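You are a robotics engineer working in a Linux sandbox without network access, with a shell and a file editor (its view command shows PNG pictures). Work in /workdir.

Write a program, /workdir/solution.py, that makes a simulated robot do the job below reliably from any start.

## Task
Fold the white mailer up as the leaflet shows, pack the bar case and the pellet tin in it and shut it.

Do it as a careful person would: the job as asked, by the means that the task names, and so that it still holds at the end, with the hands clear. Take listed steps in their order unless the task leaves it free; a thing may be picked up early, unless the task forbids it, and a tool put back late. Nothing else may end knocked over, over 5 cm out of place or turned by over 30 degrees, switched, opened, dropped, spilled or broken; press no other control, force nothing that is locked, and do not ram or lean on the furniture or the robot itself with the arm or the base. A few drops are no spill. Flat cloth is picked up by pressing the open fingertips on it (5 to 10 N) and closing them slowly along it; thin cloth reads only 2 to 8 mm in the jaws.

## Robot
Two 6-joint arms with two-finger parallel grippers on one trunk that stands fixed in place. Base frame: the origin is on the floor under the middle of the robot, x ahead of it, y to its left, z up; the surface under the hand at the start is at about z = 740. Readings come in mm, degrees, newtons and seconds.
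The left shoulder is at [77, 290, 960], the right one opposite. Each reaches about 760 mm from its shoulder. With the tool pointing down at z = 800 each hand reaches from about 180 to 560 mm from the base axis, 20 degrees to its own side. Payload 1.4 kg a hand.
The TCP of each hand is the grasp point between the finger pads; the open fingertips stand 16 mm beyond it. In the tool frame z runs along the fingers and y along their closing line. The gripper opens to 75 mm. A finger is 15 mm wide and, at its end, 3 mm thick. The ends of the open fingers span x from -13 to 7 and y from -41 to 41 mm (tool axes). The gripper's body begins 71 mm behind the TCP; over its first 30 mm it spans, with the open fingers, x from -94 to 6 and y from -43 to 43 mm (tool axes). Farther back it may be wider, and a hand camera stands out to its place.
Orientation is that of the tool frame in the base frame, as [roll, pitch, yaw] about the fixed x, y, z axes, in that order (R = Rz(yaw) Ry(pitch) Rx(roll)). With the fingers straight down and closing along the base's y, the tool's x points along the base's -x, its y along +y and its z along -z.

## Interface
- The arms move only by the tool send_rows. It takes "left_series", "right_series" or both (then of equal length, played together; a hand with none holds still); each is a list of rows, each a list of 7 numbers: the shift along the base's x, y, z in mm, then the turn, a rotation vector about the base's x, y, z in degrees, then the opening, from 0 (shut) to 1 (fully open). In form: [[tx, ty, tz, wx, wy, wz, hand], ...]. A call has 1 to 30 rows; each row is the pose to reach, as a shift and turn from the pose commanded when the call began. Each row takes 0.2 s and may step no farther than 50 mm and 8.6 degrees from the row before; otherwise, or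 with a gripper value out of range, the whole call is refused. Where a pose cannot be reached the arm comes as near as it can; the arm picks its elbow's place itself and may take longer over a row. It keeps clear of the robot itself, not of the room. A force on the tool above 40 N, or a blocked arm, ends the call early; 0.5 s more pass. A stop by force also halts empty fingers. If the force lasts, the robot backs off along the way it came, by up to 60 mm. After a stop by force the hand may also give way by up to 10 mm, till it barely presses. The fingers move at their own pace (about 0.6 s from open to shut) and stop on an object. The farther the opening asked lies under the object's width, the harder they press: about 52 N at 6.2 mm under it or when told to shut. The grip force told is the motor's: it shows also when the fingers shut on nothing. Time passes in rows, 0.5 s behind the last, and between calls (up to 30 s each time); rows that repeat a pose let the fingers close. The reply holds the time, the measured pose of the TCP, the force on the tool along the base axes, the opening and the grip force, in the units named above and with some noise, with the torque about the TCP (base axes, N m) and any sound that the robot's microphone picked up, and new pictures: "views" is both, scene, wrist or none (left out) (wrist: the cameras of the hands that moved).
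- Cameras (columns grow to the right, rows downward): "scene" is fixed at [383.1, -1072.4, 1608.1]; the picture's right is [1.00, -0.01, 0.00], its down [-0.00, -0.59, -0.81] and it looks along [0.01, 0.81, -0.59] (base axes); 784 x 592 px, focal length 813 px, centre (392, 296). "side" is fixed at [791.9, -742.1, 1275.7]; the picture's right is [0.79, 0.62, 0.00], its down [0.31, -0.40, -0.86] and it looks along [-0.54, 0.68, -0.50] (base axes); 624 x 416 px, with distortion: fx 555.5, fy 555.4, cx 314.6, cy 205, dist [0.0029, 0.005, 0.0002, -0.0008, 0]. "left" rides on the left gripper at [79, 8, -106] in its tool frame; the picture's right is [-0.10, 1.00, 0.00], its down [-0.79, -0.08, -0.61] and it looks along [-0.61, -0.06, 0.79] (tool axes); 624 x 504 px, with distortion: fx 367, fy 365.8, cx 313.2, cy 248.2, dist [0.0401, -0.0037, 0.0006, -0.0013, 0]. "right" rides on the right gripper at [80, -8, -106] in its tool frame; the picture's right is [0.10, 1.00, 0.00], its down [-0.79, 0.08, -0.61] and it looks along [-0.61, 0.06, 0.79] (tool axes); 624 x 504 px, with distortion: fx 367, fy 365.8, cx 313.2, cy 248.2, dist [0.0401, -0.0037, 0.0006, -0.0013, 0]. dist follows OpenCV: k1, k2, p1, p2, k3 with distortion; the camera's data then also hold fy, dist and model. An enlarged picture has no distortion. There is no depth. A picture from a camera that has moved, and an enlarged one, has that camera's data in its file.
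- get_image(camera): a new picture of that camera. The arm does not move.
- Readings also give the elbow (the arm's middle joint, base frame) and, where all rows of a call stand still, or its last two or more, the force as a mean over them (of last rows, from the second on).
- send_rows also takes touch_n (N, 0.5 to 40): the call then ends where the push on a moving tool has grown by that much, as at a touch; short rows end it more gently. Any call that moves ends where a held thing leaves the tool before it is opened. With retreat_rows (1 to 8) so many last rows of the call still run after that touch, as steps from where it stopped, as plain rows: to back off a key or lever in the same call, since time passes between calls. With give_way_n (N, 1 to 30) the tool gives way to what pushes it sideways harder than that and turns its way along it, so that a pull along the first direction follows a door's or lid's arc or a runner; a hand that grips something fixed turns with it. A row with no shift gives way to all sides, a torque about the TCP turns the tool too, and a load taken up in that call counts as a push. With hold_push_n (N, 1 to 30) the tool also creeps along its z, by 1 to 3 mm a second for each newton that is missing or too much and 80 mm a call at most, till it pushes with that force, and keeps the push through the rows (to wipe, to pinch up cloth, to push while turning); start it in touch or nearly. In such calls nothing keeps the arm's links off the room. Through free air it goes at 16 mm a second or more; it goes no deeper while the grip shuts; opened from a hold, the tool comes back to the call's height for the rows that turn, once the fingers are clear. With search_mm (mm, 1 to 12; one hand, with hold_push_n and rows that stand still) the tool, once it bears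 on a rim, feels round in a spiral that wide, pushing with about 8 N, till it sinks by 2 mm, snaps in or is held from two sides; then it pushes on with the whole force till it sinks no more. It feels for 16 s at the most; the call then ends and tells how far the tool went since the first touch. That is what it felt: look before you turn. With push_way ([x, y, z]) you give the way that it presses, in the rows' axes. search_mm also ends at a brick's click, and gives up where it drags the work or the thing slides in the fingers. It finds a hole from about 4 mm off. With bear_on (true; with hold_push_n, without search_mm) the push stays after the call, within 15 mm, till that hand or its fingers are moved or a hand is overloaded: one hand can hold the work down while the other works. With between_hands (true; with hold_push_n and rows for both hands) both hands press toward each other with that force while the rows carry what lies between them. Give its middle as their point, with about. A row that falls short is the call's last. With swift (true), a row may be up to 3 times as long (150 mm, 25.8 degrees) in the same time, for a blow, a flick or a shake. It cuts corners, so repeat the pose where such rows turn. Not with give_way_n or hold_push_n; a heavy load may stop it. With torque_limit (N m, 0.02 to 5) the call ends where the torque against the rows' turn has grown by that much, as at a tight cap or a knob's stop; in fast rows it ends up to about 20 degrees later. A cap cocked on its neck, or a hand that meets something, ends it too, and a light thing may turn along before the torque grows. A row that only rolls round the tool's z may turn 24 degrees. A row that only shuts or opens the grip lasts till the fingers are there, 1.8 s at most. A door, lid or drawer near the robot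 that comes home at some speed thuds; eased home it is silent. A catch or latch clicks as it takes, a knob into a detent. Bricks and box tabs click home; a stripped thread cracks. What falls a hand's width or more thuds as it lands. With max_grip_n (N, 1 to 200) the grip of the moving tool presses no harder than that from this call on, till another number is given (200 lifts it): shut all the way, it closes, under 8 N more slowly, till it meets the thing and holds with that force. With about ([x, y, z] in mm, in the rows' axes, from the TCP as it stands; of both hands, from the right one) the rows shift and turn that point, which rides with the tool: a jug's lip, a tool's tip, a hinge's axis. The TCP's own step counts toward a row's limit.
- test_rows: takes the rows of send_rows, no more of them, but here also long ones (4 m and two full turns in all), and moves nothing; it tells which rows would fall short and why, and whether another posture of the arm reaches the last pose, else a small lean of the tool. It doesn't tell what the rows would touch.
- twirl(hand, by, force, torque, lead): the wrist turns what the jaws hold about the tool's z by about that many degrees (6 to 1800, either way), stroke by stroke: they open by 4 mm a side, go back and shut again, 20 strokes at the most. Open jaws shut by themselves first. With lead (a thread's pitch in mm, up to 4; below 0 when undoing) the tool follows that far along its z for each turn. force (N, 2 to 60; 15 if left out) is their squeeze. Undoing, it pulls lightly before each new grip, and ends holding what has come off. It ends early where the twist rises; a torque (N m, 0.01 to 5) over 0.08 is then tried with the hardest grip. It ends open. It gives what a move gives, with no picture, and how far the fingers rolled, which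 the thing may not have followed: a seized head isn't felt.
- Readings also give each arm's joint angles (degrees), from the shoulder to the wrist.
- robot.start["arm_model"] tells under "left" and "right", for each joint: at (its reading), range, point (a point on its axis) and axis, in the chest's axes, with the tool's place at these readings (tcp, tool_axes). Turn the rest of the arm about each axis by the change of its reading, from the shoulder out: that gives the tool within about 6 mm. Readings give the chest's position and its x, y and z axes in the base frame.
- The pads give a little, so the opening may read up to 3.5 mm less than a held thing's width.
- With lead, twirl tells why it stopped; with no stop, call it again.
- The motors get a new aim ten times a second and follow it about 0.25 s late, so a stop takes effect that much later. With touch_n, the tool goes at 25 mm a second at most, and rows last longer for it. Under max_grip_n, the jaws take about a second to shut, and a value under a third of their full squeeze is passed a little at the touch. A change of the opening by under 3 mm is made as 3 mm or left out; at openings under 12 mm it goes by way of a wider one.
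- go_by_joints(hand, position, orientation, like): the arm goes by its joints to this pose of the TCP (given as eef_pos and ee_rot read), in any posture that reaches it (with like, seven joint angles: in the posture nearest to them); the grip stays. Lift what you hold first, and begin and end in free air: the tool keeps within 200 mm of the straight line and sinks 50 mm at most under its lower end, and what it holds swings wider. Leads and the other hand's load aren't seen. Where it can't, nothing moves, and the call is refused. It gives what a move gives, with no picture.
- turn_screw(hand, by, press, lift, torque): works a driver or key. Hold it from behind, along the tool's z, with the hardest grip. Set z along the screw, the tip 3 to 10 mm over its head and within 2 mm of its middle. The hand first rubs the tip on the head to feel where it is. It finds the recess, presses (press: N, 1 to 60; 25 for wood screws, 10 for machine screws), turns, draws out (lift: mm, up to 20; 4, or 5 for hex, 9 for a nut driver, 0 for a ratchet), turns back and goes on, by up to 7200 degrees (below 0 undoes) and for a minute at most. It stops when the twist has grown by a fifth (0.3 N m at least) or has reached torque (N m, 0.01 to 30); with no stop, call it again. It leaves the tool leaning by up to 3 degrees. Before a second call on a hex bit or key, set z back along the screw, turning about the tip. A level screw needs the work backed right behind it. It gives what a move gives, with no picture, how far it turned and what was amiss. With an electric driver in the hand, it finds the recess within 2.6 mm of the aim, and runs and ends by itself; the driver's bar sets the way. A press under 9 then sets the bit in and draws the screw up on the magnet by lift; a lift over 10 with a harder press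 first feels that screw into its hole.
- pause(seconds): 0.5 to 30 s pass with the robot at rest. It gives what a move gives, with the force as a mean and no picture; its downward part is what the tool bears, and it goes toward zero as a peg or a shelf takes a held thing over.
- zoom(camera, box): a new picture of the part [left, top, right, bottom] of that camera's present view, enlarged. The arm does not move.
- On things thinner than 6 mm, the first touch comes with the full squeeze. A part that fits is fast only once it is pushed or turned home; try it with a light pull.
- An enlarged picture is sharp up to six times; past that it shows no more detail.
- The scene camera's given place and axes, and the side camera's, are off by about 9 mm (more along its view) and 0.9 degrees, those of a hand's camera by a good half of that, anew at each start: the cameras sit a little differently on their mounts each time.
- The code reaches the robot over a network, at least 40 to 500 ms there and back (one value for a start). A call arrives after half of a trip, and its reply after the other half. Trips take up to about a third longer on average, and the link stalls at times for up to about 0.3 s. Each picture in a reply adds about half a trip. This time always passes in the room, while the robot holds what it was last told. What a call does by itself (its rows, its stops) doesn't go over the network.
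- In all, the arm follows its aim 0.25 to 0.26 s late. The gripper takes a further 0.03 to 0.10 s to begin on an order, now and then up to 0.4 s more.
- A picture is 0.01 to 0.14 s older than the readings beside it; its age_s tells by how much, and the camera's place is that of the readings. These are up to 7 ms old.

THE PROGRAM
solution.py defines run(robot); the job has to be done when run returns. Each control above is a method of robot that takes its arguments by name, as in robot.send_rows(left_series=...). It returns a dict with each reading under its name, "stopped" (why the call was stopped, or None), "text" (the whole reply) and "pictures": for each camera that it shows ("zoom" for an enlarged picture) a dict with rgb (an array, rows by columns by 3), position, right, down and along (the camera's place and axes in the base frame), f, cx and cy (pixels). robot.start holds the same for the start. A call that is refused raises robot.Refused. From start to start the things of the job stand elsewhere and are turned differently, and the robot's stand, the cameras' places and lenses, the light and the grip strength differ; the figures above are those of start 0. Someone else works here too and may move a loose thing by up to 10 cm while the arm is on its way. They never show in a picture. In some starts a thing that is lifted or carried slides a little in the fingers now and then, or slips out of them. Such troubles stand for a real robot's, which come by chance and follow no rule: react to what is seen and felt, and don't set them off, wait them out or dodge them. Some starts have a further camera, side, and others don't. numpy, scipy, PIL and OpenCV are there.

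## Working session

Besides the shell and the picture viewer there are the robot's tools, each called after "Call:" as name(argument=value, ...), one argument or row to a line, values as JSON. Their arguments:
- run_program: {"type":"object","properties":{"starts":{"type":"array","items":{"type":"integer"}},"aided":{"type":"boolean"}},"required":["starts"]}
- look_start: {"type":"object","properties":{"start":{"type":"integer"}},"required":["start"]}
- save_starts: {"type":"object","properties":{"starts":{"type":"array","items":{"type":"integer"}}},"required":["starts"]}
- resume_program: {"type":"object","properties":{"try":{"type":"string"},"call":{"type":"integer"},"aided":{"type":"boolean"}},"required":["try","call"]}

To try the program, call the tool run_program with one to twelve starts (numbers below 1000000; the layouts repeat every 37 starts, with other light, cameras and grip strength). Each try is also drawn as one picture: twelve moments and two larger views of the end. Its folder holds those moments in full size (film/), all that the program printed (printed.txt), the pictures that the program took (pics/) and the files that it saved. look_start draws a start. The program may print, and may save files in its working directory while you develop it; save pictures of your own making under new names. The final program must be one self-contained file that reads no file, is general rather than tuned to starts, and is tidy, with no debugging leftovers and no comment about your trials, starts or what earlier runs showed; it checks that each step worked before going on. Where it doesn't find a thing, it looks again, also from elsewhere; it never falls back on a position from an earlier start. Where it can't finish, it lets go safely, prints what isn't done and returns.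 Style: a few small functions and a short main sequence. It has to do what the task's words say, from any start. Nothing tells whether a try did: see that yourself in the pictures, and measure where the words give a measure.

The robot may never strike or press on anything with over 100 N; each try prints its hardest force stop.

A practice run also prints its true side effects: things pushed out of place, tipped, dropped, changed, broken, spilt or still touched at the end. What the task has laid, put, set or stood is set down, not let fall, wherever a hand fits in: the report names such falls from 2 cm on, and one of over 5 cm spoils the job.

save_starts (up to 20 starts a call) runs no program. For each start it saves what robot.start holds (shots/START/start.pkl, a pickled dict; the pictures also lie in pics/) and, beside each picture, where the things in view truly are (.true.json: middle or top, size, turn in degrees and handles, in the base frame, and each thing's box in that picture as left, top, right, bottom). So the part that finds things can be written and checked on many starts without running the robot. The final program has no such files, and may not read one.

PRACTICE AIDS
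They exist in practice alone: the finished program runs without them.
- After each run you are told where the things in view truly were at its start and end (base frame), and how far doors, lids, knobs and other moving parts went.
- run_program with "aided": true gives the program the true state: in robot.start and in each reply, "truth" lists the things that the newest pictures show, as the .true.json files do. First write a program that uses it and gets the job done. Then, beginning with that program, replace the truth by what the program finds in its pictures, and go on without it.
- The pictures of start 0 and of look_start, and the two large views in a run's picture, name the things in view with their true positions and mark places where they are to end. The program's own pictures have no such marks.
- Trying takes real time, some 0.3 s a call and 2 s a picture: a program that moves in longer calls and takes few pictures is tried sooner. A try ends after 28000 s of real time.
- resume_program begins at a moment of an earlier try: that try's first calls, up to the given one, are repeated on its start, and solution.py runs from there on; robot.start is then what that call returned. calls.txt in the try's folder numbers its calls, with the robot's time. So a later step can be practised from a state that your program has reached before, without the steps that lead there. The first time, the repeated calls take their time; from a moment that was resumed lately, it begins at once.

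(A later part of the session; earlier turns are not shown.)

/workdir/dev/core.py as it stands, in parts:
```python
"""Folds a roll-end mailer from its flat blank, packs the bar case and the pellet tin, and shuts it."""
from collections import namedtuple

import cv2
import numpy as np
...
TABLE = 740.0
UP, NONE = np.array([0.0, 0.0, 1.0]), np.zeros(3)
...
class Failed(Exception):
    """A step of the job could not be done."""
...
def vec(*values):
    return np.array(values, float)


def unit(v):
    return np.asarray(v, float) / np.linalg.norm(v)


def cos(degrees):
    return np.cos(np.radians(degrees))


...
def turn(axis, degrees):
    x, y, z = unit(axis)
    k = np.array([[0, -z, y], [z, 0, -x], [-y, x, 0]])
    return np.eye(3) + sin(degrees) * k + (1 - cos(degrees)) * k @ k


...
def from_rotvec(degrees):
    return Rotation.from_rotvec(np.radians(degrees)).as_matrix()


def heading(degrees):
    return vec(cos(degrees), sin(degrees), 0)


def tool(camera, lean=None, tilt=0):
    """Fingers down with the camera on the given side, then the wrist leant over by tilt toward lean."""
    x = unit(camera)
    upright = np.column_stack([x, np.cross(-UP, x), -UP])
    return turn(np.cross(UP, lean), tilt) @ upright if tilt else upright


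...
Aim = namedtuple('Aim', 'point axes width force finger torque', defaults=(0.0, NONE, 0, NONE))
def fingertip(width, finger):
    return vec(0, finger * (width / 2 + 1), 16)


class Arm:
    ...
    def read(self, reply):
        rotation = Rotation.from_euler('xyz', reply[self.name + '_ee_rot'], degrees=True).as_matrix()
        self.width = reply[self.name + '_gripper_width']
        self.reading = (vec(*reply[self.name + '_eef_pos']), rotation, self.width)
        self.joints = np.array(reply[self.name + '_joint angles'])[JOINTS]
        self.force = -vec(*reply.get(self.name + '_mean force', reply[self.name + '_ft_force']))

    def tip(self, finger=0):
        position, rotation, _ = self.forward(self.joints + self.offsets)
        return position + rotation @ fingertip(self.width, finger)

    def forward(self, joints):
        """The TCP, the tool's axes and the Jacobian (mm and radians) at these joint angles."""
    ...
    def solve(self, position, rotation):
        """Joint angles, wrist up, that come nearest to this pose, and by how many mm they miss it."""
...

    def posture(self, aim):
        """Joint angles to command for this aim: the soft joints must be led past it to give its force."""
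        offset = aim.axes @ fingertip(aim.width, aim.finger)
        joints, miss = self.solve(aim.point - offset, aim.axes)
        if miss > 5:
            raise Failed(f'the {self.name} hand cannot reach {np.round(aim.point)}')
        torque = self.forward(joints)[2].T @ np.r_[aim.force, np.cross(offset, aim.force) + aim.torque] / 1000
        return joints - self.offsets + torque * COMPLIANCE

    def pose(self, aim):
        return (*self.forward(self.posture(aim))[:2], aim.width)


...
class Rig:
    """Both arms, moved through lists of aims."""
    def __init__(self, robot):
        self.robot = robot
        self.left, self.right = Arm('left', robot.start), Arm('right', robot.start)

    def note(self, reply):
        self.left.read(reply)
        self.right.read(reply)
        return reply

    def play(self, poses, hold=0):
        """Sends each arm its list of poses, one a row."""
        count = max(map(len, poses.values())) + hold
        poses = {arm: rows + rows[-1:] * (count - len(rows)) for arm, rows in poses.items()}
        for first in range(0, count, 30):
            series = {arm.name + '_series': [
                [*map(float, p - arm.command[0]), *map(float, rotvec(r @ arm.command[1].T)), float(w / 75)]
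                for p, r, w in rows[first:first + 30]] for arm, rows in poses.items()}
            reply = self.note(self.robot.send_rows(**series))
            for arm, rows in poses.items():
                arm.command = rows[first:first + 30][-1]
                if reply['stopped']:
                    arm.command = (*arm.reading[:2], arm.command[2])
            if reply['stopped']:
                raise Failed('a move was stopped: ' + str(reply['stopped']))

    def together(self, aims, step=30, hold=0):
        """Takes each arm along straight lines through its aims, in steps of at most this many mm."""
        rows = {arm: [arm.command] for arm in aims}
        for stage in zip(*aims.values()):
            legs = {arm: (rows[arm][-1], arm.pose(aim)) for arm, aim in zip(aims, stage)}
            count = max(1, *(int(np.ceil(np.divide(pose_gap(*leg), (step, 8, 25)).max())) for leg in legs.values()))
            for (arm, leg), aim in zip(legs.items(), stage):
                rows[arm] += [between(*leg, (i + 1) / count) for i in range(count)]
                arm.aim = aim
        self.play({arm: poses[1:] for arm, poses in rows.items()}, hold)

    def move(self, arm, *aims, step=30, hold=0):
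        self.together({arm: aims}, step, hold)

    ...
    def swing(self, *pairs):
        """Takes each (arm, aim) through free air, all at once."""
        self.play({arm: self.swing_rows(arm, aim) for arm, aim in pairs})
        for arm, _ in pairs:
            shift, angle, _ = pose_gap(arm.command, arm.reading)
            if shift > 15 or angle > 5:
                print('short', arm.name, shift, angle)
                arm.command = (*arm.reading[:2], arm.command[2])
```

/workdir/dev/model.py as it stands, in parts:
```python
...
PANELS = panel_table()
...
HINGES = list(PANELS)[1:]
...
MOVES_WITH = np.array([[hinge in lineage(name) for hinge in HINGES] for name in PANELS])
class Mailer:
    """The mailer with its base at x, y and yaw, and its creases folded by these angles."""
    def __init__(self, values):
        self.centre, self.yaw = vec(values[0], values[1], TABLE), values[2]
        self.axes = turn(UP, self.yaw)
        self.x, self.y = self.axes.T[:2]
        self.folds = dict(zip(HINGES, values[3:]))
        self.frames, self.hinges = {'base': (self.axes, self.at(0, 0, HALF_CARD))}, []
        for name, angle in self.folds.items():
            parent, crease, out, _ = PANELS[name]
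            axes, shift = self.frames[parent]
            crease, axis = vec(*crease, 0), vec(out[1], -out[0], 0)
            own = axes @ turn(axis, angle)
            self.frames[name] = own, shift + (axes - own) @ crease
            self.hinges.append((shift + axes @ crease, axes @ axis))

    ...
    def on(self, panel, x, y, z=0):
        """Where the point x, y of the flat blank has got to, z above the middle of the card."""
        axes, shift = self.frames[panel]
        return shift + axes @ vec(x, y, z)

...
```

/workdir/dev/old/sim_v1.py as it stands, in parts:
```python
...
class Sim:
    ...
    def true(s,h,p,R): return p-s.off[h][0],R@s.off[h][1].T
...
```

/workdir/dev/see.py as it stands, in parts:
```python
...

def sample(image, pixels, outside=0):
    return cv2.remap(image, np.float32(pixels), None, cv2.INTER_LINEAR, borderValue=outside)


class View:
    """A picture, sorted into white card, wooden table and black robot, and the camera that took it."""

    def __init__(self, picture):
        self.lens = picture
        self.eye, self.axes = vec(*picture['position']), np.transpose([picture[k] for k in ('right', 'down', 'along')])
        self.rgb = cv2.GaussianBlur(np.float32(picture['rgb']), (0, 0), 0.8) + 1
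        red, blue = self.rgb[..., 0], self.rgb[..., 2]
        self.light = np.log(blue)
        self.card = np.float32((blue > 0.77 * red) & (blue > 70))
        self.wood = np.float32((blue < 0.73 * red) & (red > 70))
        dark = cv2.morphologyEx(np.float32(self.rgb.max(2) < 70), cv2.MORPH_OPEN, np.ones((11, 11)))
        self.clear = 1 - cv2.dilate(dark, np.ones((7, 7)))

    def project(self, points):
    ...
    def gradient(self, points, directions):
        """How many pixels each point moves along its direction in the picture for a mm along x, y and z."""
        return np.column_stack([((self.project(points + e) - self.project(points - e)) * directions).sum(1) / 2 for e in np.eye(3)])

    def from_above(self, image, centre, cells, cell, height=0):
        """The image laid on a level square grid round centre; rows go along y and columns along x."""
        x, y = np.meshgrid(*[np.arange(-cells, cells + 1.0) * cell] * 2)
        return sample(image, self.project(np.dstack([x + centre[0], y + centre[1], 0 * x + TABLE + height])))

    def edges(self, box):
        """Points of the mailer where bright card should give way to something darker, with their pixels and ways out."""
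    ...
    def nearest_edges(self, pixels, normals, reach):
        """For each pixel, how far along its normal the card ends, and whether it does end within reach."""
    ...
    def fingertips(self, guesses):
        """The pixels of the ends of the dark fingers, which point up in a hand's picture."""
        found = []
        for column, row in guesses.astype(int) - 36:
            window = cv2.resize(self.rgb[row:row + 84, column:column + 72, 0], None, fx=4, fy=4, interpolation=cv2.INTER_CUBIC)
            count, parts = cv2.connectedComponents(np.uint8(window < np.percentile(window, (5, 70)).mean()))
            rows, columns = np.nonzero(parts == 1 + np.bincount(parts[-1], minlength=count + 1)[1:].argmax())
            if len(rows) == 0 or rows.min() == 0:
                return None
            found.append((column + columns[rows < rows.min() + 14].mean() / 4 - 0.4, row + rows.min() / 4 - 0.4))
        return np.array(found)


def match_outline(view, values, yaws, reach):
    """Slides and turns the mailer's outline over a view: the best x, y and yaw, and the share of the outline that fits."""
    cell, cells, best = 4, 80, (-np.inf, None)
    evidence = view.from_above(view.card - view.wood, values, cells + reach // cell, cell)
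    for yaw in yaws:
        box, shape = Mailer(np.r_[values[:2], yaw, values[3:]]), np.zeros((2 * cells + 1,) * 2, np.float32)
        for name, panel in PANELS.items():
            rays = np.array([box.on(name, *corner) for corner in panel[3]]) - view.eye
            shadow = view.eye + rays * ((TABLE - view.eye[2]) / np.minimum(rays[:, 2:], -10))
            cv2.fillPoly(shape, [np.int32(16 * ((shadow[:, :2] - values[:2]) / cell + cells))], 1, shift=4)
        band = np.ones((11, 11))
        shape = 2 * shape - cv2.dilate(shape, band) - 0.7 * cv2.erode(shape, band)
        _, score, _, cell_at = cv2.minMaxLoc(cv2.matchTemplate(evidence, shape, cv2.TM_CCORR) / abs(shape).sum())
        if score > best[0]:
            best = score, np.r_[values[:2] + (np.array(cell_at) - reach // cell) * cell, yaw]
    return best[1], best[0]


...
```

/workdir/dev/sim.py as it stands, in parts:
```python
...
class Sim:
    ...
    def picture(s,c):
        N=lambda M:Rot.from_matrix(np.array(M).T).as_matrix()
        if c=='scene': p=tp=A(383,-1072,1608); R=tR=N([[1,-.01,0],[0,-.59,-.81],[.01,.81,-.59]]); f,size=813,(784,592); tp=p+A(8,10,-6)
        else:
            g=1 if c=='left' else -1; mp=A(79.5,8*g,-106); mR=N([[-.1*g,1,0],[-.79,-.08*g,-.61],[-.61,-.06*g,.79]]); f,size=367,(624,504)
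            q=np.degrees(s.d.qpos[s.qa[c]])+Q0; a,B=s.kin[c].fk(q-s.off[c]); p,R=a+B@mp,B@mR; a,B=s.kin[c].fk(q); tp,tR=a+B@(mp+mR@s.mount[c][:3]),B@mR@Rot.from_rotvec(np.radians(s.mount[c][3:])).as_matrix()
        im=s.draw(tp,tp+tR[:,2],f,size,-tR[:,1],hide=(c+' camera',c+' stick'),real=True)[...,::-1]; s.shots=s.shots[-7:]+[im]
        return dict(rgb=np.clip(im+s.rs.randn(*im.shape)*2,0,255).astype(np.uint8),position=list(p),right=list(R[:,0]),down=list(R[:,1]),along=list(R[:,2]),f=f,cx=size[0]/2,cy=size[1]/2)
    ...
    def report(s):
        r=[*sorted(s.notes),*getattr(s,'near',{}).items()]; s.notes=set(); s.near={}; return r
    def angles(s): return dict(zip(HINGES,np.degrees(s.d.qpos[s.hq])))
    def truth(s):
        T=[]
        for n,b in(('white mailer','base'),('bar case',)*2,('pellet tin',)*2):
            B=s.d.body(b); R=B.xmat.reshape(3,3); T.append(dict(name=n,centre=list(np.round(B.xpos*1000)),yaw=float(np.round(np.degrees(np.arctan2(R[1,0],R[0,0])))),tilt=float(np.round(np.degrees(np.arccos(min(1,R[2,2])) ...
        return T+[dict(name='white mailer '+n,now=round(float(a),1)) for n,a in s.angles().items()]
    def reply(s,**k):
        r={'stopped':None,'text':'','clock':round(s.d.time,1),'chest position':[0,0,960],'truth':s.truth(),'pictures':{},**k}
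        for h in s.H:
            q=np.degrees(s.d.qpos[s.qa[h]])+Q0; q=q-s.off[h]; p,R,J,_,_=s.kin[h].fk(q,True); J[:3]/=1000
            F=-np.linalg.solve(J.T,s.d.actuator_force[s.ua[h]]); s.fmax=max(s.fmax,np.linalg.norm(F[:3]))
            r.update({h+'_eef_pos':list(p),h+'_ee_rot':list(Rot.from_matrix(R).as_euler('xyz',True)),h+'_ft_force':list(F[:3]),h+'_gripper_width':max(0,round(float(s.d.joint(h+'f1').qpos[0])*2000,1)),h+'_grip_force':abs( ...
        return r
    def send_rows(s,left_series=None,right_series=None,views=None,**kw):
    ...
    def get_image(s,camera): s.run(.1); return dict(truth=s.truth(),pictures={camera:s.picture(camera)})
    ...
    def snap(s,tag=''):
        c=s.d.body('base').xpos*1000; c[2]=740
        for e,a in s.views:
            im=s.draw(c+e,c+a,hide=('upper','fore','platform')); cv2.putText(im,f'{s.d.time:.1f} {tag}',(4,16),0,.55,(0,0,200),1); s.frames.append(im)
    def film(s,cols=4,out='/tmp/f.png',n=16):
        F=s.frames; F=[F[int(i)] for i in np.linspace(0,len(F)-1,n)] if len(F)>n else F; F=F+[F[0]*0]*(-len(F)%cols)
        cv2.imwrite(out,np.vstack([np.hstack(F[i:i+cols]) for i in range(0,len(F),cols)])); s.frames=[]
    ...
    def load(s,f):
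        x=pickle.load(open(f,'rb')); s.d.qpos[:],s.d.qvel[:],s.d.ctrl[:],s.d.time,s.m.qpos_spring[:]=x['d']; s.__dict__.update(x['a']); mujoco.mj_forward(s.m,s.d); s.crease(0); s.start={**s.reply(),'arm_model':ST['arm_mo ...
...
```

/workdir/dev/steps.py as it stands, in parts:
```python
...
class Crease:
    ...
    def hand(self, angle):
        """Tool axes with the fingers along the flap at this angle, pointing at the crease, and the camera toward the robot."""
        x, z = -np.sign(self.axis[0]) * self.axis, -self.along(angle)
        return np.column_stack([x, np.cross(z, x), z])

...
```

```bash
cd /workdir/dev; python3 - <<'E'
s=open('see.py').read()
i=s.index('def match_outline')
s=s[:i]+'''def match_shape(view, evidence, centre, height, solids, yaws, reach, cell):
    """Slides and turns a shape, given as convex solids about centre, over a view of the level at this height.
    Gives the x, y and yaw where the evidence is for it inside and against it just outside, and how well it fits."""
    origin, best = vec(centre[0], centre[1], TABLE), (-np.inf, None)
    cells, slack = int(max(np.linalg.norm(solid, axis=1).max() for solid in solids) * 1.2 / cell) + 8, int(reach / cell)
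    evidence = view.from_above(evidence, centre, cells + slack, cell, height)
    for yaw in yaws:
        shape, band = np.zeros((2 * cells + 1,) * 2, np.float32), np.ones((11, 11))
        for solid in solids:
            rays = origin + solid @ turn(UP, yaw).T - view.eye
            shadow = view.eye - origin + rays * (TABLE + height - view.eye[2]) / np.minimum(rays[:, 2:], -10)
            cv2.fillConvexPoly(shape, cv2.convexHull(np.int32(16 * (shadow[:, :2] / cell + cells))), 1, shift=4)
        shape = 2 * shape - cv2.dilate(shape, band) - 0.7 * cv2.erode(shape, band)
        _, score, _, found = cv2.minMaxLoc(cv2.matchTemplate(evidence, shape, cv2.TM_CCORR) / abs(shape).sum())
        if score > best[0]:
            best = score, np.r_[origin[:2] + (np.array(found) - slack) * cell, yaw]
    return best


def match_mailer(view, values, turns, reach):
    box = Mailer(np.r_[0, 0, 0, values[3:]])
    panels = [np.array([box.on(name, *corner) - box.centre for corner in panel[3]]) for name, panel in PANELS.items()]
    return match_shape(view, view.card - view.wood, values, 0, panels, values[2] + turns, reach, 4)


class Belief:
    """What the hands' pictures have shown so far. A Kalman filter over the mailer's place and folds and, for each arm,
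    its joint offsets, the error in its camera's mount and the camera's wobble in the present picture."""

    PLACE, BOX = np.arange(3), np.arange(3 + len(HINGES))
    ARM = {'left': len(BOX) + np.arange(18).reshape(3, 6), 'right': len(BOX) + np.arange(18, 36).reshape(3, 6)}

    def __init__(self):
        arm = np.repeat([1.2, 2.5, 4, 0.5, 1, 1], 3)
        self.spread = np.diag(np.r_[np.full(len(self.BOX), 0.1), arm, arm] ** 2)
        self.values = np.zeros(len(self.spread))

    def forget(self, indices, values, doubt):
        self.values[indices] = values
        self.spread[indices], self.spread[:, indices] = 0, 0
        self.spread[indices, indices] = np.square(doubt)

    def place_camera(self, view):
        """Puts the camera of a hand's view where it is believed to be; gives the hand's TCP, axes and Jacobian."""
        arm, (eye, camera) = view.arm, view.given
        arm.offsets, mount, wobble = self.values[self.ARM[arm.name]]
        read_at, read_axes, _ = arm.forward(arm.joints)
        at, axes, jacobian = arm.forward(arm.joints + arm.offsets)
        view.axes = axes @ read_axes.T @ camera @ from_rotvec((mount + wobble)[3:])
        view.eye = at + axes @ read_axes.T @ (eye + camera @ (mount + wobble)[:3] - read_at)
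        return at, axes, jacobian

    def slopes(self, view, points, directions, panels=None):
        """How each point's pixel moves along its direction with each value. Points without panels ride with the hand."""
        joints, mount, wobble = self.ARM[view.arm.name]
        gradients, slopes = view.gradient(points, directions), np.zeros((len(points), len(self.values)))
        about = lambda pivot: np.radians(np.cross(points - pivot, gradients))
        slopes[:, mount] = -np.hstack([gradients @ view.axes, about(view.eye) @ view.axes])
        if panels is not None:
            (tcp, _, jacobian), box = self.place_camera(view), Mailer(self.values)
            folds = np.column_stack([about(pivot) @ axis for pivot, axis in box.hinges]) * MOVES_WITH[panels]
            slopes[:, self.BOX] = np.hstack([gradients[:, :2], about(box.centre)[:, 2:], folds])
            slopes[:, joints] = -np.radians(gradients) @ jacobian[:3] - about(tcp) @ jacobian[3:]
            slopes[:, wobble] = slopes[:, mount]
        return slopes

    def begin(self, view):
        """Takes up a new view, and learns how the camera sits on the hand from the ends of the open fingers."""
        self.forget(self.ARM[view.arm.name][2], 0, np.repeat([0.5, 0.12], 3))
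        tcp, axes, _ = self.place_camera(view)
        tips = np.array([tcp + axes @ vec(7, way * (view.arm.width / 2 + 2), 16) for way in (-1, 1)])
        misses = view.fingertips(view.project(tips)) - view.project(tips)
        if abs(misses[0] - misses[1]).max() < 20 and np.linalg.norm(misses) < 4 + 30 * self.spread[(self.ARM[view.arm.name][1, 2],) * 2] ** 0.5:
            slopes = self.slopes(view, np.repeat(tips, 2, 0), np.tile(np.eye(2), (2, 1))) / 1.5
            self.spread = np.linalg.inv(np.linalg.inv(self.spread) + slopes.T @ slopes)
            self.values += self.spread @ slopes.T @ misses.ravel() / 1.5
        self.place_camera(view)

    def update(self, views, guess, reaches):
        """Fits all values to the edges in these views, from this guess at the mailer's, looking ever less far for them."""
        prior, certainty = self.values.copy(), np.linalg.inv(self.spread)
        self.values[self.BOX] = guess
        for reach in reaches:
            information, pull, scale = certainty.copy(), certainty @ (prior - self.values), max(1.5, reach / 2)
            for view in views:
                self.place_camera(view)
                panels, points, pixels, normals = view.edges(Mailer(self.values))
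                misses, found = view.nearest_edges(pixels, normals, reach)
                weights = found / (1 + (misses / scale) ** 2) ** 2 / (1.5 * scale) ** 2
                slopes = self.slopes(view, points, normals, panels)
                information += slopes.T * weights @ slopes
                pull += slopes.T @ (weights * misses)
            self.values += np.linalg.solve(information, pull)
        self.spread = np.linalg.inv(information)
        for view in views:
            self.place_camera(view)


def support(views, values, reach=2):
    """For each panel, how many edge points the views should show and how many of them they do show."""
    box, counts = Mailer(values), np.zeros((2, len(PANELS)))
    for view in views:
        panels, _, pixels, normals = view.edges(box)
        counts += [np.bincount(panels, weights, len(PANELS)) for weights in (None, view.nearest_edges(pixels, normals, reach)[1])]
    return counts
'''
s=s.replace('''    return cv2.remap(image, np.float32(pixels), None, cv2.INTER_LINEAR, borderValue=outside)''','''    if pixels.size == 0:
        return pixels[..., 0]
    return cv2.remap(image, np.float32(pixels), None, cv2.INTER_LINEAR)''').replace('def sample(image, pixels, outside=0)','def sample(image, pixels)')
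s=s.replace('''    def __init__(self, picture):
        self.lens = picture
''','''    def __init__(self, picture, arm=None):
        self.lens, self.arm = picture, arm
''').replace('''        self.rgb = cv2.GaussianBlur(np.float32''','''        self.given = self.eye, self.axes
        self.rgb = cv2.GaussianBlur(np.float32''')
s=s.replace('''            if len(rows) == 0 or rows.min() == 0:
                return None
''','''            if len(rows) == 0 or rows.min() == 0:
                return np.full((2, 2), np.nan)
''')
s=s.replace('''        dark = cv2.morphologyEx''','''        self.blue = np.float32((blue > 1.5 * red) & (blue > 45))
        dark = cv2.morphologyEx''')
s=s.replace("self.card = np.float32((blue > 0.77 * red) & (blue > 70))","self.card = np.float32((blue > 0.77 * red) & (red > 70))")
s+='''

Item = namedtuple('Item', 'name width solid yaws colour')
CASE = Item('bar case', 43, np.array([(x, y, z) for x in (-63, 63) for y in (-21.5, 21.5) for z in (0, 17)]), range(0, 180, 3), 'blue')
TIN = Item('pellet tin', 52, np.array([26 * heading(a) + 17 * UP for a in range(0, 360, 10)]), [0], 'card')


def match_item(view, item, centre, reach, cell, box):
    """How well the item fits a view at best, and at which x, y and yaw; the mailer is blotted out."""
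    evidence = getattr(view, item.colour) - view.wood
    for name, panel in PANELS.items():
        cv2.fillPoly(evidence, [np.int32(view.project(np.array([box.on(name, *corner) for corner in panel[3]])))], 0)
    return match_shape(view, evidence, centre, 17, [item.solid], item.yaws, reach, cell)
'''
open('see.py','w').write(s)
E
sed -i 's/self.folds = dict(zip(HINGES, values\[3:\]))/self.folds = dict(zip(HINGES, values[3:]))/' model.py
cat > v1.py <<'E'
import pickle,time,json
exec(''.join(open(f).read() for f in('core.py','model.py','see.py')))
np.set_printoptions(precision=0,suppress=True,linewidth=200)
for n in range(37):
    st=pickle.load(open(f'../shots/{n}/start.pkl','rb')); T={}
    for c in 'scene','left','right','side':
        try: T.update({t['name']:t for t in json.load(open(f'/workdir/shots/{n}/pics/000_{c}.true.json'))['things']})
        except Exception: pass
    v=View(st['pictures']['scene']); s,p=match_mailer(v,np.r_[400,0,np.zeros(17)],np.arange(0,360,4),300); box=Mailer(np.r_[p,np.zeros(16)]); o=f'{n} {s:.2f}'; e=p[:2]-T['white mailer']['centre'][:2]
    for it,y in (CASE,300),(TIN,-300):
        s,q=match_item(v,it,(430,y),330,3,box); m=T[it.name]; o+=f" {it.name[0]} {s:.2f} {q[:2]-m['centre'][:2]-e}"+(f" {(q[2]-m['yaw']+90)%180-90:.0f}" if it is CASE else '')
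    print(o,end=' | ' if n%2==0 else '\n')
E
python3 v1.py
```

```text
0 0.65 b 0.51 [  1. -19.] -1 p 0.86 [8. 0.] | 1 0.78 b 0.73 [ 5. -2.] 1 p 0.93 [0. 7.]
2 0.86 b 0.74 [-1.  5.] 1 p 0.90 [2. 2.] | 3 0.83 b 0.69 [0. 8.] 0 p 0.92 [10. -7.]
4 0.91 b 0.76 [-7.  6.] 1 p 0.88 [6. 7.] | 5 0.73 b 0.60 [ 1. -1.] 0 p 0.87 [0. 1.]
6 0.82 b 0.63 [4. 0.] 1 p 0.84 [4. 6.] | 7 0.85 b 0.37 [ -4. -77.] 88 p 0.87 [ 0. -6.]
8 0.83 b 0.68 [-4. 11.] 1 p 0.91 [ 0. -2.] | 9 0.73 b 0.62 [ -4. -12.] 1 p 0.88 [-13.   9.]
10 0.52 b 0.62 [ 12. -22.] 3 p 0.83 [ 6. -2.] | 11 0.64 b 0.47 [ 3. -4.] 1 p 0.51 [316.  12.]
12 0.70 b 0.72 [2. 3.] -1 p 0.91 [6. 9.] | 13 0.91 b 0.49 [-2.  9.] 0 p 0.90 [ 7. -5.]
14 0.89 b 0.74 [-3.  3.] -1 p 0.95 [ -2. -10.] | 15 0.78 b 0.74 [-2.  0.] 0 p 0.38 [-14.  12.]
16 0.80 b 0.65 [ 1. -7.] -2 p 0.87 [0. 6.] | 17 0.75 b 0.31 [  -2. -140.] -53 p 0.86 [-8.  0.]
18 0.75 b 0.64 [-8.  0.] 2 p 0.36 [139.  16.] | 19 0.87 b 0.73 [2. 7.] 0 p 0.91 [ -7. -10.]
20 0.86 b 0.75 [0. 9.] 2 p 0.91 [-6. -6.] | 21 0.75 b 0.33 [-2.  9.] 3 p 0.93 [ 0. -4.]
22 0.86 b 0.70 [-3. 13.] 1 p 0.87 [-6. -8.] | 23 0.85 b 0.50 [1. 4.] 1 p 0.75 [-3. -6.]
24 0.74 b 0.77 [-1.  8.] -1 p 0.38 [117. 186.] | 25 0.83 b 0.71 [-10.   0.] -1 p 0.88 [-1. -3.]
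26 0.78 b 0.67 [-2. -8.] -2 p 0.67 [-1.  1.] | 27 0.89 b 0.77 [-5. 16.] 4 p 0.93 [ 1. -9.]
28 0.84 b 0.74 [-5.  7.] -1 p 0.90 [ 5. -7.] | 29 0.82 b 0.72 [-3. -4.] 0 p 0.86 [-4. -1.]
30 0.75 b 0.72 [-1. -6.] 0 p 0.89 [-1. -1.] | 31 0.83 b 0.72 [7. 3.] -1 p 0.93 [-5. -5.]
32 0.73 b 0.69 [-8. -4.] 0 p 0.88 [2. 0.] | 33 0.65 b 0.26 [150. -63.] -71 p 0.90 [-3. -7.]
34 0.82 b 0.60 [ 0. -5.] -3 p 0.88 [ 8. -1.] | 35 0.80 b 0.63 [-2.  1.] 2 p 0.44 [-5.  5.]
36 0.52 b 0.29 [ 28. -50.] -88 p 0.84 [-3.  0.] | 
```

```bash
cd /workdir/dev; python3 - <<'E'
s=open('core.py').read()
s=s.replace('''    def posture(self, aim):''','''    def reaches(self, aim):
        """Whether the arm gets to this aim with something to spare, its camera clear of the table and the robot's platform."""
        position = aim.point - aim.axes @ fingertip(aim.width, aim.finger)
        joints, miss = self.solve(position + 12 * unit(position - self.pivots[1]), aim.axes)
        x, _, z = position + aim.axes @ vec(102, 8 * self.side, -108)
        return miss < 0.5 and (abs(joints[:, None] - self.limits) > 5).all() and z > TABLE + 25 and (x > 150 or z > 930)

    def posture(self, aim):''')
s=s.replace('''        self.left, self.right = Arm('left', robot.start), Arm('right', robot.start)

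    def note(self, reply):
        self.left.read(reply)
        self.right.read(reply)
        return reply

    def play(self, poses, hold=0):''','''        self.arms = self.left, self.right = Arm('left', robot.start), Arm('right', robot.start)
        self.belief = Belief()

    @property
    def box(self):
        return Mailer(self.belief.values)

    def note(self, reply):
        self.left.read(reply)
        self.right.read(reply)
        return reply

    def play(self, poses, hold=0, **options):''')
s=s.replace("self.robot.send_rows(**series)","self.robot.send_rows(**series, **options)")
s=s.replace("def together(self, aims, step=30, hold=0):","def together(self, aims, step=30, **options):").replace("rows.items()}, hold)","rows.items()}, **options)")
s=s.replace('''    def move(self, arm, *aims, step=30, hold=0):
        self.together({arm: aims}, step, hold)''','''    def move(self, arm, *aims, **options):
        self.together({arm: aims}, **options)''')
s=s.replace("count = max(map(len, poses.values())) + hold","count = max(map(len, poses.values())) + hold")
s=s.replace("for arm, aim in pairs})\n","for arm, aim in pairs}, hold=1)\n")
open('core.py','w').write(s)
s=open('see.py').read()
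i=s.index("Item = namedtuple")
s=s[:i]+'''Item = namedtuple('Item', 'name width solid turns colour')
CASE = Item('bar case', 43, np.array([(x, y, z) for x in (-63, 63) for y in (-21.5, 21.5) for z in (0, 17)]), np.arange(-90, 90, 3), 'blue')
TIN = Item('pellet tin', 52, np.array([26 * heading(a) + 17 * UP for a in range(0, 360, 10)]), np.zeros(1), 'card')


def match_item(view, item, centre, reach, box):
    """The x, y and yaw at which a view shows the item, or None. The mailer is blotted out."""
    evidence = getattr(view, item.colour) - view.wood
    for name, panel in PANELS.items():
        cv2.fillPoly(evidence, [np.int32(view.project(np.array([box.on(name, *corner) for corner in panel[3]])))], 0)
    score, place = match_shape(view, evidence, centre, 17, [item.solid], item.turns, reach, 3)
    if score > (0.45 if item is CASE else 0.6):
        return match_shape(view, evidence, place, 17, [item.solid], place[2] + item.turns[::6] / 20, 8, 1)[1]
'''
open('see.py','w').write(s)
E
cat > moves.py <<'E'


# ---------------------------------------------------------------- moves

def shifted(aim, by):
    return aim._replace(point=aim.point + by, force=NONE, torque=NONE)


def raised(aim, by):
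    return shifted(aim, by * UP)


def level(v):
    return unit(vec(v[0], v[1], 0))


def within_reach(arm, *aims):
    """These aims, with the wrist leant toward the shoulder as far as it takes to reach them all."""
    axis = np.cross(UP, arm.pivots[0] - aims[0].point)
    for tilt in range(0, 46, 5):
        leant = [aim._replace(axes=turn(axis, tilt) @ aim.axes) for aim in aims]
        if all(map(arm.reaches, leant)):
            return leant
    return aims


def press(rig, aims, height=30):
    """Brings each arm down from above and leans it on its aim."""
    rig.together({arm: [raised(aim, height), raised(aim, 15), raised(aim, 1), aim._replace(force=aim.force / 2), aim] for arm, aim in aims.items()})


def lift_off(rig, *arms, by=40):
    rig.together({arm: [raised(arm.aim, 2), raised(arm.aim, by)] for arm in arms})


def watch_aim(rig, arm):
    """High up on the arm's own side of the mailer, with the camera looking across it."""
    box = rig.box
    x, y, _ = np.mean([box.on(name, *np.mean(panel[3], 0)) for name, panel in PANELS.items()], 0)
    own = vec(0, arm.side, 0)
    return within_reach(arm, Aim(vec(np.clip(x, 300, 430), y + 150 * arm.side, TABLE + 255), tool(own, own, 8), 75))[0]


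def look(rig, arm):
    view = View(rig.robot.get_image(camera=arm.name)['pictures'][arm.name], arm)
    rig.belief.begin(view)
    return view


def track(rig, views, expected, doubt):
    """Fits the belief to these views. The mailer may have slid by doubt; creases named in expected may have any angle near it."""
    belief, folds = rig.belief, [3 + HINGES.index(name) for name in expected]
    guess = belief.values[belief.BOX]
    guess[folds] = list(expected.values())
    guess[:3] = max((match_mailer(view, guess, np.arange(-14, 15, 2), 60 + 3 * doubt) for view in views), key=lambda m: m[0])[1]
    if doubt:
        belief.forget(belief.PLACE, guess[:3], (doubt, doubt, doubt / 4))
    belief.forget(folds, guess[folds], 10)
    belief.update(views, guess, (20, 14, 9, 6, 4, 3, 3))
    sought, met = support(views, belief.values).sum(1)
    return met > max(50, 0.6 * sought)


def survey(rig, expected={}, doubt=20):
    """Looks at the mailer from both sides."""
    rig.swing(*[(arm, watch_aim(rig, arm)) for arm in rig.arms])
    track(rig, [look(rig, arm) for arm in rig.arms], expected, doubt)
    return rig.box


def find_blank(rig):
    """Finds the blank, and learns where the hands truly are by looking at it in several postures."""
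    scene, flat = View(rig.robot.start['pictures']['scene']), np.r_[400, np.zeros(18)]
    rig.belief.forget(rig.belief.PLACE, match_mailer(scene, flat, np.arange(0, 360, 4), 300)[1], 50)
    survey(rig, doubt=40)
    status(rig, 'first')
    for camera, tilt, height in (130, 35, 110), (180, 0, 130), (180, 52, 70):
        x, y, _ = rig.box.at(0, 50)
        rig.swing(*[(arm, *within_reach(arm, Aim(vec(np.clip(x - 30, 300, 420), y + 110 * arm.side, TABLE + height),
                                                 tool(heading(camera * arm.side), vec(0, arm.side, 0), tilt), 75))) for arm in rig.arms])
        track(rig, [look(rig, arm) for arm in rig.arms], {}, 0)
        status(rig, 'calibrated')
    survey(rig, doubt=0)


def rest_aim(arm):
    return Aim(vec(340, 330 * arm.side, 930), tool(heading(180), vec(0, arm.side, 0), 10), 75)


def find_item(rig, arm, item, place):
    """Looks for the item with the hand's camera: at place, where it was last seen, and then all over the arm's side."""
    spots = [(x, y * arm.side) for y in (330, 150, 480) for x in (400, 580, 280)]
    for x, y, *_ in [place] * (place is not None) + spots:
        camera = level(arm.pivots[0] - (x, y, 0))
        rig.swing((arm, *within_reach(arm, Aim(vec(x, y, TABLE + 195) + 70 * camera, tool(camera), 75))))
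        found = match_item(look(rig, arm), item, (x, y), 170, rig.box)
        if found is not None:
            return found
    raise Failed(f'the {item.name} was not found')


def plan_grasp(arm, item, place):
    """The most upright grasp across the item that the arm can reach, or None."""
    home = level(arm.pivots[0] - place)
    cameras = [heading(place[2] + a) for a in (range(0, 360, 15) if item is TIN else (0, 180))]
    for tilt in 0, 10, -10, 20, -20, 30, -30, 38:
        for camera in sorted(cameras, key=lambda c: -c @ home):
            aim = Aim(vec(place[0], place[1], TABLE + 2 + abs(tilt) / 8), tool(camera, camera, tilt), 75)
            if arm.reaches(aim) and arm.reaches(raised(aim, 80)):
                return aim


def draw_near(rig, arm, item, place):
    """Hooks a finger over the far edge of the item and draws it toward the shoulder."""
    home = level(arm.pivots[0] - place)
    edge = vec(place[0], place[1], TABLE + 6) - home * (18 + max(item.solid @ turn(UP, place[2]).T @ -home))
    aim = Aim(edge, tool(home, home, 38), 0)
    rig.swing((arm, raised(aim, 50)))
    rig.move(arm, aim, shifted(aim, 170 * home), step=15)
    lift_off(rig, arm, by=60)
    return place + 140 * home


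def pick_up(rig, arm, item, place):
    """Grips the item where it lies."""
    for _ in range(6):
        place = find_item(rig, arm, item, place)
        aim = plan_grasp(arm, item, place)
        if aim is None:
            place = draw_near(rig, arm, item, place)
            continue
        rig.swing((arm, raised(aim, 80)))
        closer = match_item(look(rig, arm), item, place, 15, rig.box)
        status(rig, f'{item.name} {place.round()} {closer}')
        if closer is None or abs((closer[2] - place[2] + 90) % 180 - 90) > 8:
            continue
        aim = shifted(aim, (closer - place) * (1, 1, 0))
        rig.move(arm, raised(aim, 30), raised(aim, 8), aim)
        rig.move(arm, aim._replace(width=0), hold=4, max_grip_n=25)
        if abs(arm.width - item.width + 1) < 5:
            return
        rig.move(arm, aim, raised(aim, 60))
    raise Failed(f'the {item.name} could not be picked up')


def set_down(rig, arm, aim, width=75):
    rig.move(arm, raised(aim, 6), aim._replace(force=-2 * UP), step=15)
    rig.move(arm, aim._replace(width=width), hold=2, max_grip_n=200)


def park(rig, arm, item):
    """Moves the item, just above the table, out to where it is not in the way of the folding; gives its new place."""
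    scene = View(rig.robot.get_image(camera='scene')['pictures']['scene'])
    pick_up(rig, arm, item, match_item(scene, item, (430, 300 * arm.side), 330, rig.box))
    grasp, spot = arm.aim, vec(380, 480 * arm.side, arm.aim.point[2])
    here, there = (np.degrees(np.arctan2(*(p - arm.pivots[0])[1::-1])) for p in (grasp.point, spot))
    aim = grasp._replace(point=spot, axes=turn(UP, there - here) @ grasp.axes)
    rig.move(arm, raised(grasp, 13), step=7)
    rig.move(arm, raised(aim, 13), step=25)
    set_down(rig, arm, aim)
    lift_off(rig, arm, by=70)
    rig.swing((arm, watch_aim(rig, arm)))
    return spot


def slide_blank(rig, x, y, yaw):
    """Holds the blank lightly between two fingertips set in corners of its outline and slides it toward this place."""
    box = rig.box
    way = 1 if cos(yaw) > 0 else -1
    if abs(box.y[1]) < cos(50):
        corners = {(151, -60 * way): (0.8, -0.6 * way), (-151, 60 * way): (-0.8, 0.6 * way)}
        yaw += np.clip(box.yaw - yaw, -28, 28)
    else:
        corners = {(0, -110): (0, -1), (-88 * way, 221): (-0.6 * way, 0.8)}
    poses = [Mailer(np.r_[place, np.zeros(len(HINGES))]) for place in np.linspace((*box.centre[:2], box.yaw), (x, y, yaw), 9)]
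    ends = sorted(corners, key=lambda corner: -box.at(*corner)[1])
    paths = {}
    for arm, corner, other in zip(rig.arms, ends, ends[::-1]):
        points = np.array([pose.at(*corner) for pose in poses])
        squeezes = [unit(pose.at(*other) - pose.at(*corner)) for pose in poses]
        drags = [2.5 * step / (np.linalg.norm(step) + 2) for step in np.diff(points, axis=0, prepend=points[:1])]
        start = Aim(points[0] + 16 * box.axes @ vec(*corners[corner], 0), tool(heading(110 * arm.side)), 0, -3 * UP)
        aims = [start._replace(point=p, force=3 * (s - UP) + d) for p, s, d in zip(points, squeezes, drags)]
        seat = aims[0]._replace(force=4.5 * level(points[0] - start.point) - 3 * UP)
        paths[arm] = within_reach(arm, start, seat, *aims, shifted(aims[-1], -6 * squeezes[-1]))
    rig.swing(*[(arm, raised(path[0], 50)) for arm, path in paths.items()])
    press(rig, {arm: path[0] for arm, path in paths.items()})
    rig.together({arm: path[1:] for arm, path in paths.items()}, step=15)
    lift_off(rig, *rig.arms, by=60)
    rig.belief.values[:3] = x, y, yaw


def line_up(rig):
    """Turns the blank till its lid points to the left or the right, and brings it before the robot."""
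    box = rig.box
    yaw, x = 180 * round(box.yaw / 180), np.clip(box.centre[0] - 25, 330, 410)
    y = -50 * cos(yaw)
    for _ in range(5):
        if abs(box.yaw - yaw) < 7 and abs(box.centre[0] - x) < 20 and abs(box.centre[1] - y) < 40:
            return
        slide_blank(rig, x, y, yaw)
        box = survey(rig)
        status(rig, 'slid')
    raise Failed('the blank could not be lined up')
E
cat > debug.py <<'E'


# ---------------------------------------------------------------- development only
TRUTH = {}
_note = Rig.note


def _take(reply):
    for x in reply.get('truth') or []:
        TRUTH[x['name'].replace('white mailer ', '')] = x


def note(self, reply):
    _take(reply)
    return _note(self, reply)


Rig.note = note
_short = lambda n: ''.join(w[0] for w in n.split()).upper() if ' ' in n else n
_f = lambda v: ','.join(f'{x:.0f}' for x in v)


def status(rig, tag):
    box = rig.box
    out = [f'{tag}: box {_f(rig.belief.values[:3])}'] + [f'{_short(k)}{v:.0f}' for k, v in box.folds.items() if abs(v) > 2.5]
    if 'white mailer' in TRUTH:
        m = TRUTH['white mailer']
        out += [f"| true {_f(m['centre'][:2])},{m['yaw']:.0f}" + (f" tilt {m['tilt']:.0f}" if m['tilt'] else '')] + [f"{_short(k)}{v['now']:.0f}" for k, v in TRUTH.items() if abs(v.get('now', 0)) > 2.5]
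    out += [f"| {a.name[0].upper()} {_f(box.axes.T @ (a.tip(a.aim.finger) - box.centre))} F {_f(box.axes.T @ a.force)} w{a.width:.0f}" for a in rig.arms if a.tip()[2] < 960 and abs(a.tip()[1]) < 330]
    print(*out, *(rig.robot.report() if 'Sim' in globals() else ()))
    if 'Sim' in globals():
        rig.robot.snap(tag)
E
cat > t1.py <<'E'
import sys,time
from sim import *
exec(''.join(open(f).read() for f in('core.py','model.py','see.py','moves.py','debug.py')))
s=Sim(box=(407,-8,-83),case=(676,225,100),tin=(322,-237),edge=230,err=1,seed=1); s.views=[((0,-700,700),(0,0,0))]; rig=Rig(s); t=time.time()
try:
    find_blank(rig); print(s.off,[a.offsets for a in rig.arms]); park(rig,rig.left,CASE); park(rig,rig.right,TIN); print(s.truth()[:3]); line_up(rig)
finally: s.film(); print(time.time()-t,s.d.time)
E
python3 t1.py
```

```text
first: box 421,-10,272 | true 407,-8,-83
calibrated: box 414,-14,276 | true 407,-8,-83 | L -115,11,111 F -1,-1,-0 w75 | R 108,-1,113 F 1,-2,-1 w75
calibrated: box 413,-14,276 | true 407,-8,-83 | L -115,18,132 F 4,5,2 w75 | R 106,-4,131 F -2,6,1 w75
calibrated: box 412,-15,276 | true 407,-8,-83 | L -113,20,72 F -1,-2,-1 w75 | R 104,-3,72 F 0,-2,-1 w75
{'left': array([ 1.62434536, -0.61175641, -0.52817175, -2.36053097,  1.90389678,
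       -5.06338513]), 'right': array([ 1.74481176, -0.7612069 ,  0.3190391 , -0.54861483,  3.21663746,
       -4.53230956])} [array([ 0.65626536,  0.18534494, -0.33337147, -0.91776275, -0.75456312,
        4.4816436 ]), array([ 0.6913722 , -0.58680713,  0.4137775 , -0.7040147 ,  3.22788789,
       -4.42687557])]
4.848053455352783 18.13200000000083Traceback (most recent call last):
  File "/workdir/dev/t1.py", line 6, in <module>
    find_blank(rig); print(s.off,[a.offsets for a in rig.arms]); park(rig,rig.left,CASE); park(rig,rig.right,TIN); print(s.truth()[:3]); line_up(rig)
                                                                 ~~~~^^^^^^^^^^^^^^^^^^^
  File "<string>", line 688, in park
  File "<string>", line 664, in pick_up
  File "<string>", line 652, in draw_near
  File "<string>", line 215, in swing
  File "<string>", line 201, in swing_rows
  File "<string>", line 135, in posture
Failed: the left hand cannot reach [717. 197. 796.]
```

```bash
cd /workdir/dev; cat > /tmp/a.py <<'E'
import pickle
exec(''.join(open(f).read() for f in('core.py',)))
a=Arm('left',pickle.load(open('../shots/0/start.pkl','rb')))
for z in 746,800,900,1000:
  o=[]
  for tilt in -30,-15,0,15,30,38,45,55,65,80:
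    ok=[r for r in range(150,800,10) if a.solve(vec(60+r,300,z)-tool(heading(180),heading(180),tilt)@fingertip(0,0),tool(heading(180),heading(180),tilt))[1]<.5]
    o.append(f'{tilt}:{ok[0]}-{ok[-1]}' if ok else f'{tilt}:-')
  print(z,*o)
print(a.pivots,a.zero,a.limits.T)
E
python3 /tmp/a.py
```

```text
746 -30:150-340 -15:150-420 0:150-490 15:150-550 30:190-620 38:230-650 45:260-680 55:290-720 65:390-740 80:530-760
800 -30:150-320 -15:150-410 0:150-480 15:150-550 30:150-610 38:200-650 45:240-680 55:290-720 65:320-750 80:490-770
900 -30:150-240 -15:150-340 0:150-440 15:150-520 30:150-590 38:150-630 45:150-660 55:170-700 65:210-740 80:350-780
1000 -30:- -15:- 0:150-320 15:150-450 30:150-540 38:150-580 45:150-620 55:150-670 65:150-710 80:230-760
[[  59.9  300.1  919.2]
 [  77.2  290.1  960.1]
 [ 131.8  258.8 1216.5]
 [ 349.5  133.8 1240.5]
 [ 383.9  114.1 1166.5]
 [ 349.8  133.9 1131.2]] [29.86 13.78 84.53 81.61 90.25 29.72] [[-148.  -88.    2.  -88.    2. -118.]
 [ 173.  118.  175.   88.  178.  118.]]
```

```bash
cd /workdir/dev; python3 - <<'E'
s=open('moves.py').read()
s=s.replace('''def level(v):''','''def backed(aim, by):
    return shifted(aim, -by * aim.axes[:, 2])


def level(v):''')
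s=s.replace('''        camera = level(arm.pivots[0] - (x, y, 0))
        rig.swing((arm, *within_reach(arm, Aim(vec(x, y, TABLE + 195) + 70 * camera, tool(camera), 75))))
''','''        home = arm.pivots[0] - (x, y, arm.pivots[0][2])
        rig.swing((arm, Aim(vec(x, y, TABLE + 185) + max(70, np.linalg.norm(home) - 400) * unit(home), tool(home), 75)))
''')
s=s.replace("arm.reaches(raised(aim, 80))","arm.reaches(backed(aim, 80))").replace("rig.swing((arm, raised(aim, 80)))","rig.swing((arm, backed(aim, 80)))").replace("rig.move(arm, raised(aim, 30), raised(aim, 8), aim)","rig.move(arm, backed(aim, 30), backed(aim, 8), aim)")
s=s.replace("(18 + max(item.solid","(22 + max(item.solid").replace("aim = Aim(edge, tool(home, home, 38), 0)","aim = Aim(edge, tool(arm.side * np.cross(home, UP), home, 52), 0)")
i=s.index("def track"); j=s.index("def rest_aim")
s=s[:i]+'''def track(rig, views, expected, doubt):
    """Fits the belief to these views, if they show the mailer. It may have slid by doubt, and the creases named in
    expected may have been folded to about these angles."""
    belief = deepcopy(rig.belief)
    folds, guess = [3 + HINGES.index(name) for name in expected], belief.values[belief.BOX]
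    guess[folds] = list(expected.values())
    guess[:3] = max((match_mailer(view, guess, np.arange(-14, 15, 2), 60 + 3 * doubt) for view in views), key=lambda m: m[0])[1]
    if doubt:
        belief.forget(belief.PLACE, guess[:3], (doubt, doubt, doubt / 4))
    belief.forget(folds, guess[folds], 10)
    belief.update(views, guess, (24, 16, 10, 6, 4, 3, 3))
    sought, met = support(views, belief.values).sum(1)
    shown = met > max(50, 0.6 * sought)
    status(rig, f'met {met:.0f}/{sought:.0f}', not shown)
    if shown:
        rig.belief = belief
    for view in views:
        rig.belief.place_camera(view)
    return shown


def survey(rig, expected={}, doubt=20):
    """Looks at the mailer from both sides."""
    rig.swing(*[(arm, watch_aim(rig, arm)) for arm in rig.arms])
    track(rig, [look(rig, arm) for arm in rig.arms], expected, doubt)
    return rig.box


def find_blank(rig):
    """Finds the blank, and learns where the hands truly are by looking at it in several postures."""
    scene, flat = View(rig.robot.start['pictures']['scene']), np.r_[400, np.zeros(18)]
    rig.belief.forget(rig.belief.PLACE, match_mailer(scene, flat, np.arange(0, 360, 4), 300)[1], (60, 60, 10))
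    for camera, tilt, height in (90, 8, 255), (130, 35, 130), (180, 0, 130), (180, 52, 70):
        x, y, _ = rig.box.at(0, 50)
        rig.swing(*[(arm, *within_reach(arm, Aim(vec(np.clip(x - 30, 300, 420), y + (100 + height / 5) * arm.side, TABLE + height),
                                                 tool(heading(camera * arm.side), vec(0, arm.side, 0), tilt), 75))) for arm in rig.arms])
        for arm in rig.arms:
            track(rig, [look(rig, arm)], {}, 0)
    survey(rig, doubt=0)
    status(rig, 'calibrated')


'''+s[j:]
open('moves.py','w').write(s)
s=open('core.py').read()
s=s.replace("from collections import namedtuple\n","from collections import namedtuple\nfrom copy import deepcopy\n")
open('core.py','w').write(s)
s=open('debug.py').read()
s=s.replace("def status(rig, tag):\n","def status(rig, tag, show=True):\n    if not show:\n        return\n")
open('debug.py','w').write(s)
E
python3 t1.py
```

```text
calibrated: box 407,-7,277 | true 407,-8,-83
{'left': array([ 1.62434536, -0.61175641, -0.52817175, -2.36053097,  1.90389678,
       -5.06338513]), 'right': array([ 1.74481176, -0.7612069 ,  0.3190391 , -0.54861483,  3.21663746,
       -4.53230956])} [array([ 1.64911291, -0.41308663, -0.50629598, -2.46468082,  1.95966374,
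       -4.7632145 ]), array([ 1.97619488, -0.43462381,  0.18747535, -0.6813754 ,  3.24144435,
       -4.33043813])]
10.590739011764526 89.47199999997288Traceback (most recent call last):
  File "/workdir/dev/t1.py", line 6, in <module>
    find_blank(rig); print(s.off,[a.offsets for a in rig.arms]); park(rig,rig.left,CASE); park(rig,rig.right,TIN); print(s.truth()[:3]); line_up(rig)
                                                                 ~~~~^^^^^^^^^^^^^^^^^^^
  File "<string>", line 699, in park
  File "<string>", line 688, in pick_up
Failed: the bar case could not be picked up
```

```bash
cd /workdir/dev; sed -i 's/finally: s.film();/finally: s.frames+=[cv2.resize(i[...,::-1],(480,360)) for i in s.shots[-3:]]; s.snap(); s.film(3); print(s.truth()[:3]);/' t1.py; python3 t1.py 2>&1 | tail -9 | head -3
```

```text
[{'name': 'white mailer', 'centre': [np.float64(407.0), np.float64(-8.0), np.float64(742.0)], 'yaw': -83.0, 'tilt': 0.0}, {'name': 'bar case', 'centre': [np.float64(673.0), np.float64(225.0), np.float64(748.0)], 'yaw': 99.0, 'tilt': 0.0}, {'name': 'pellet tin', 'centre': [np.float64(322.0), np.float64(-237.0), np.float64(748.0)], 'yaw': -0.0, 'tilt': 0.0}]
10.887543439865112 89.47199999997288
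Traceback (most recent call last):
```

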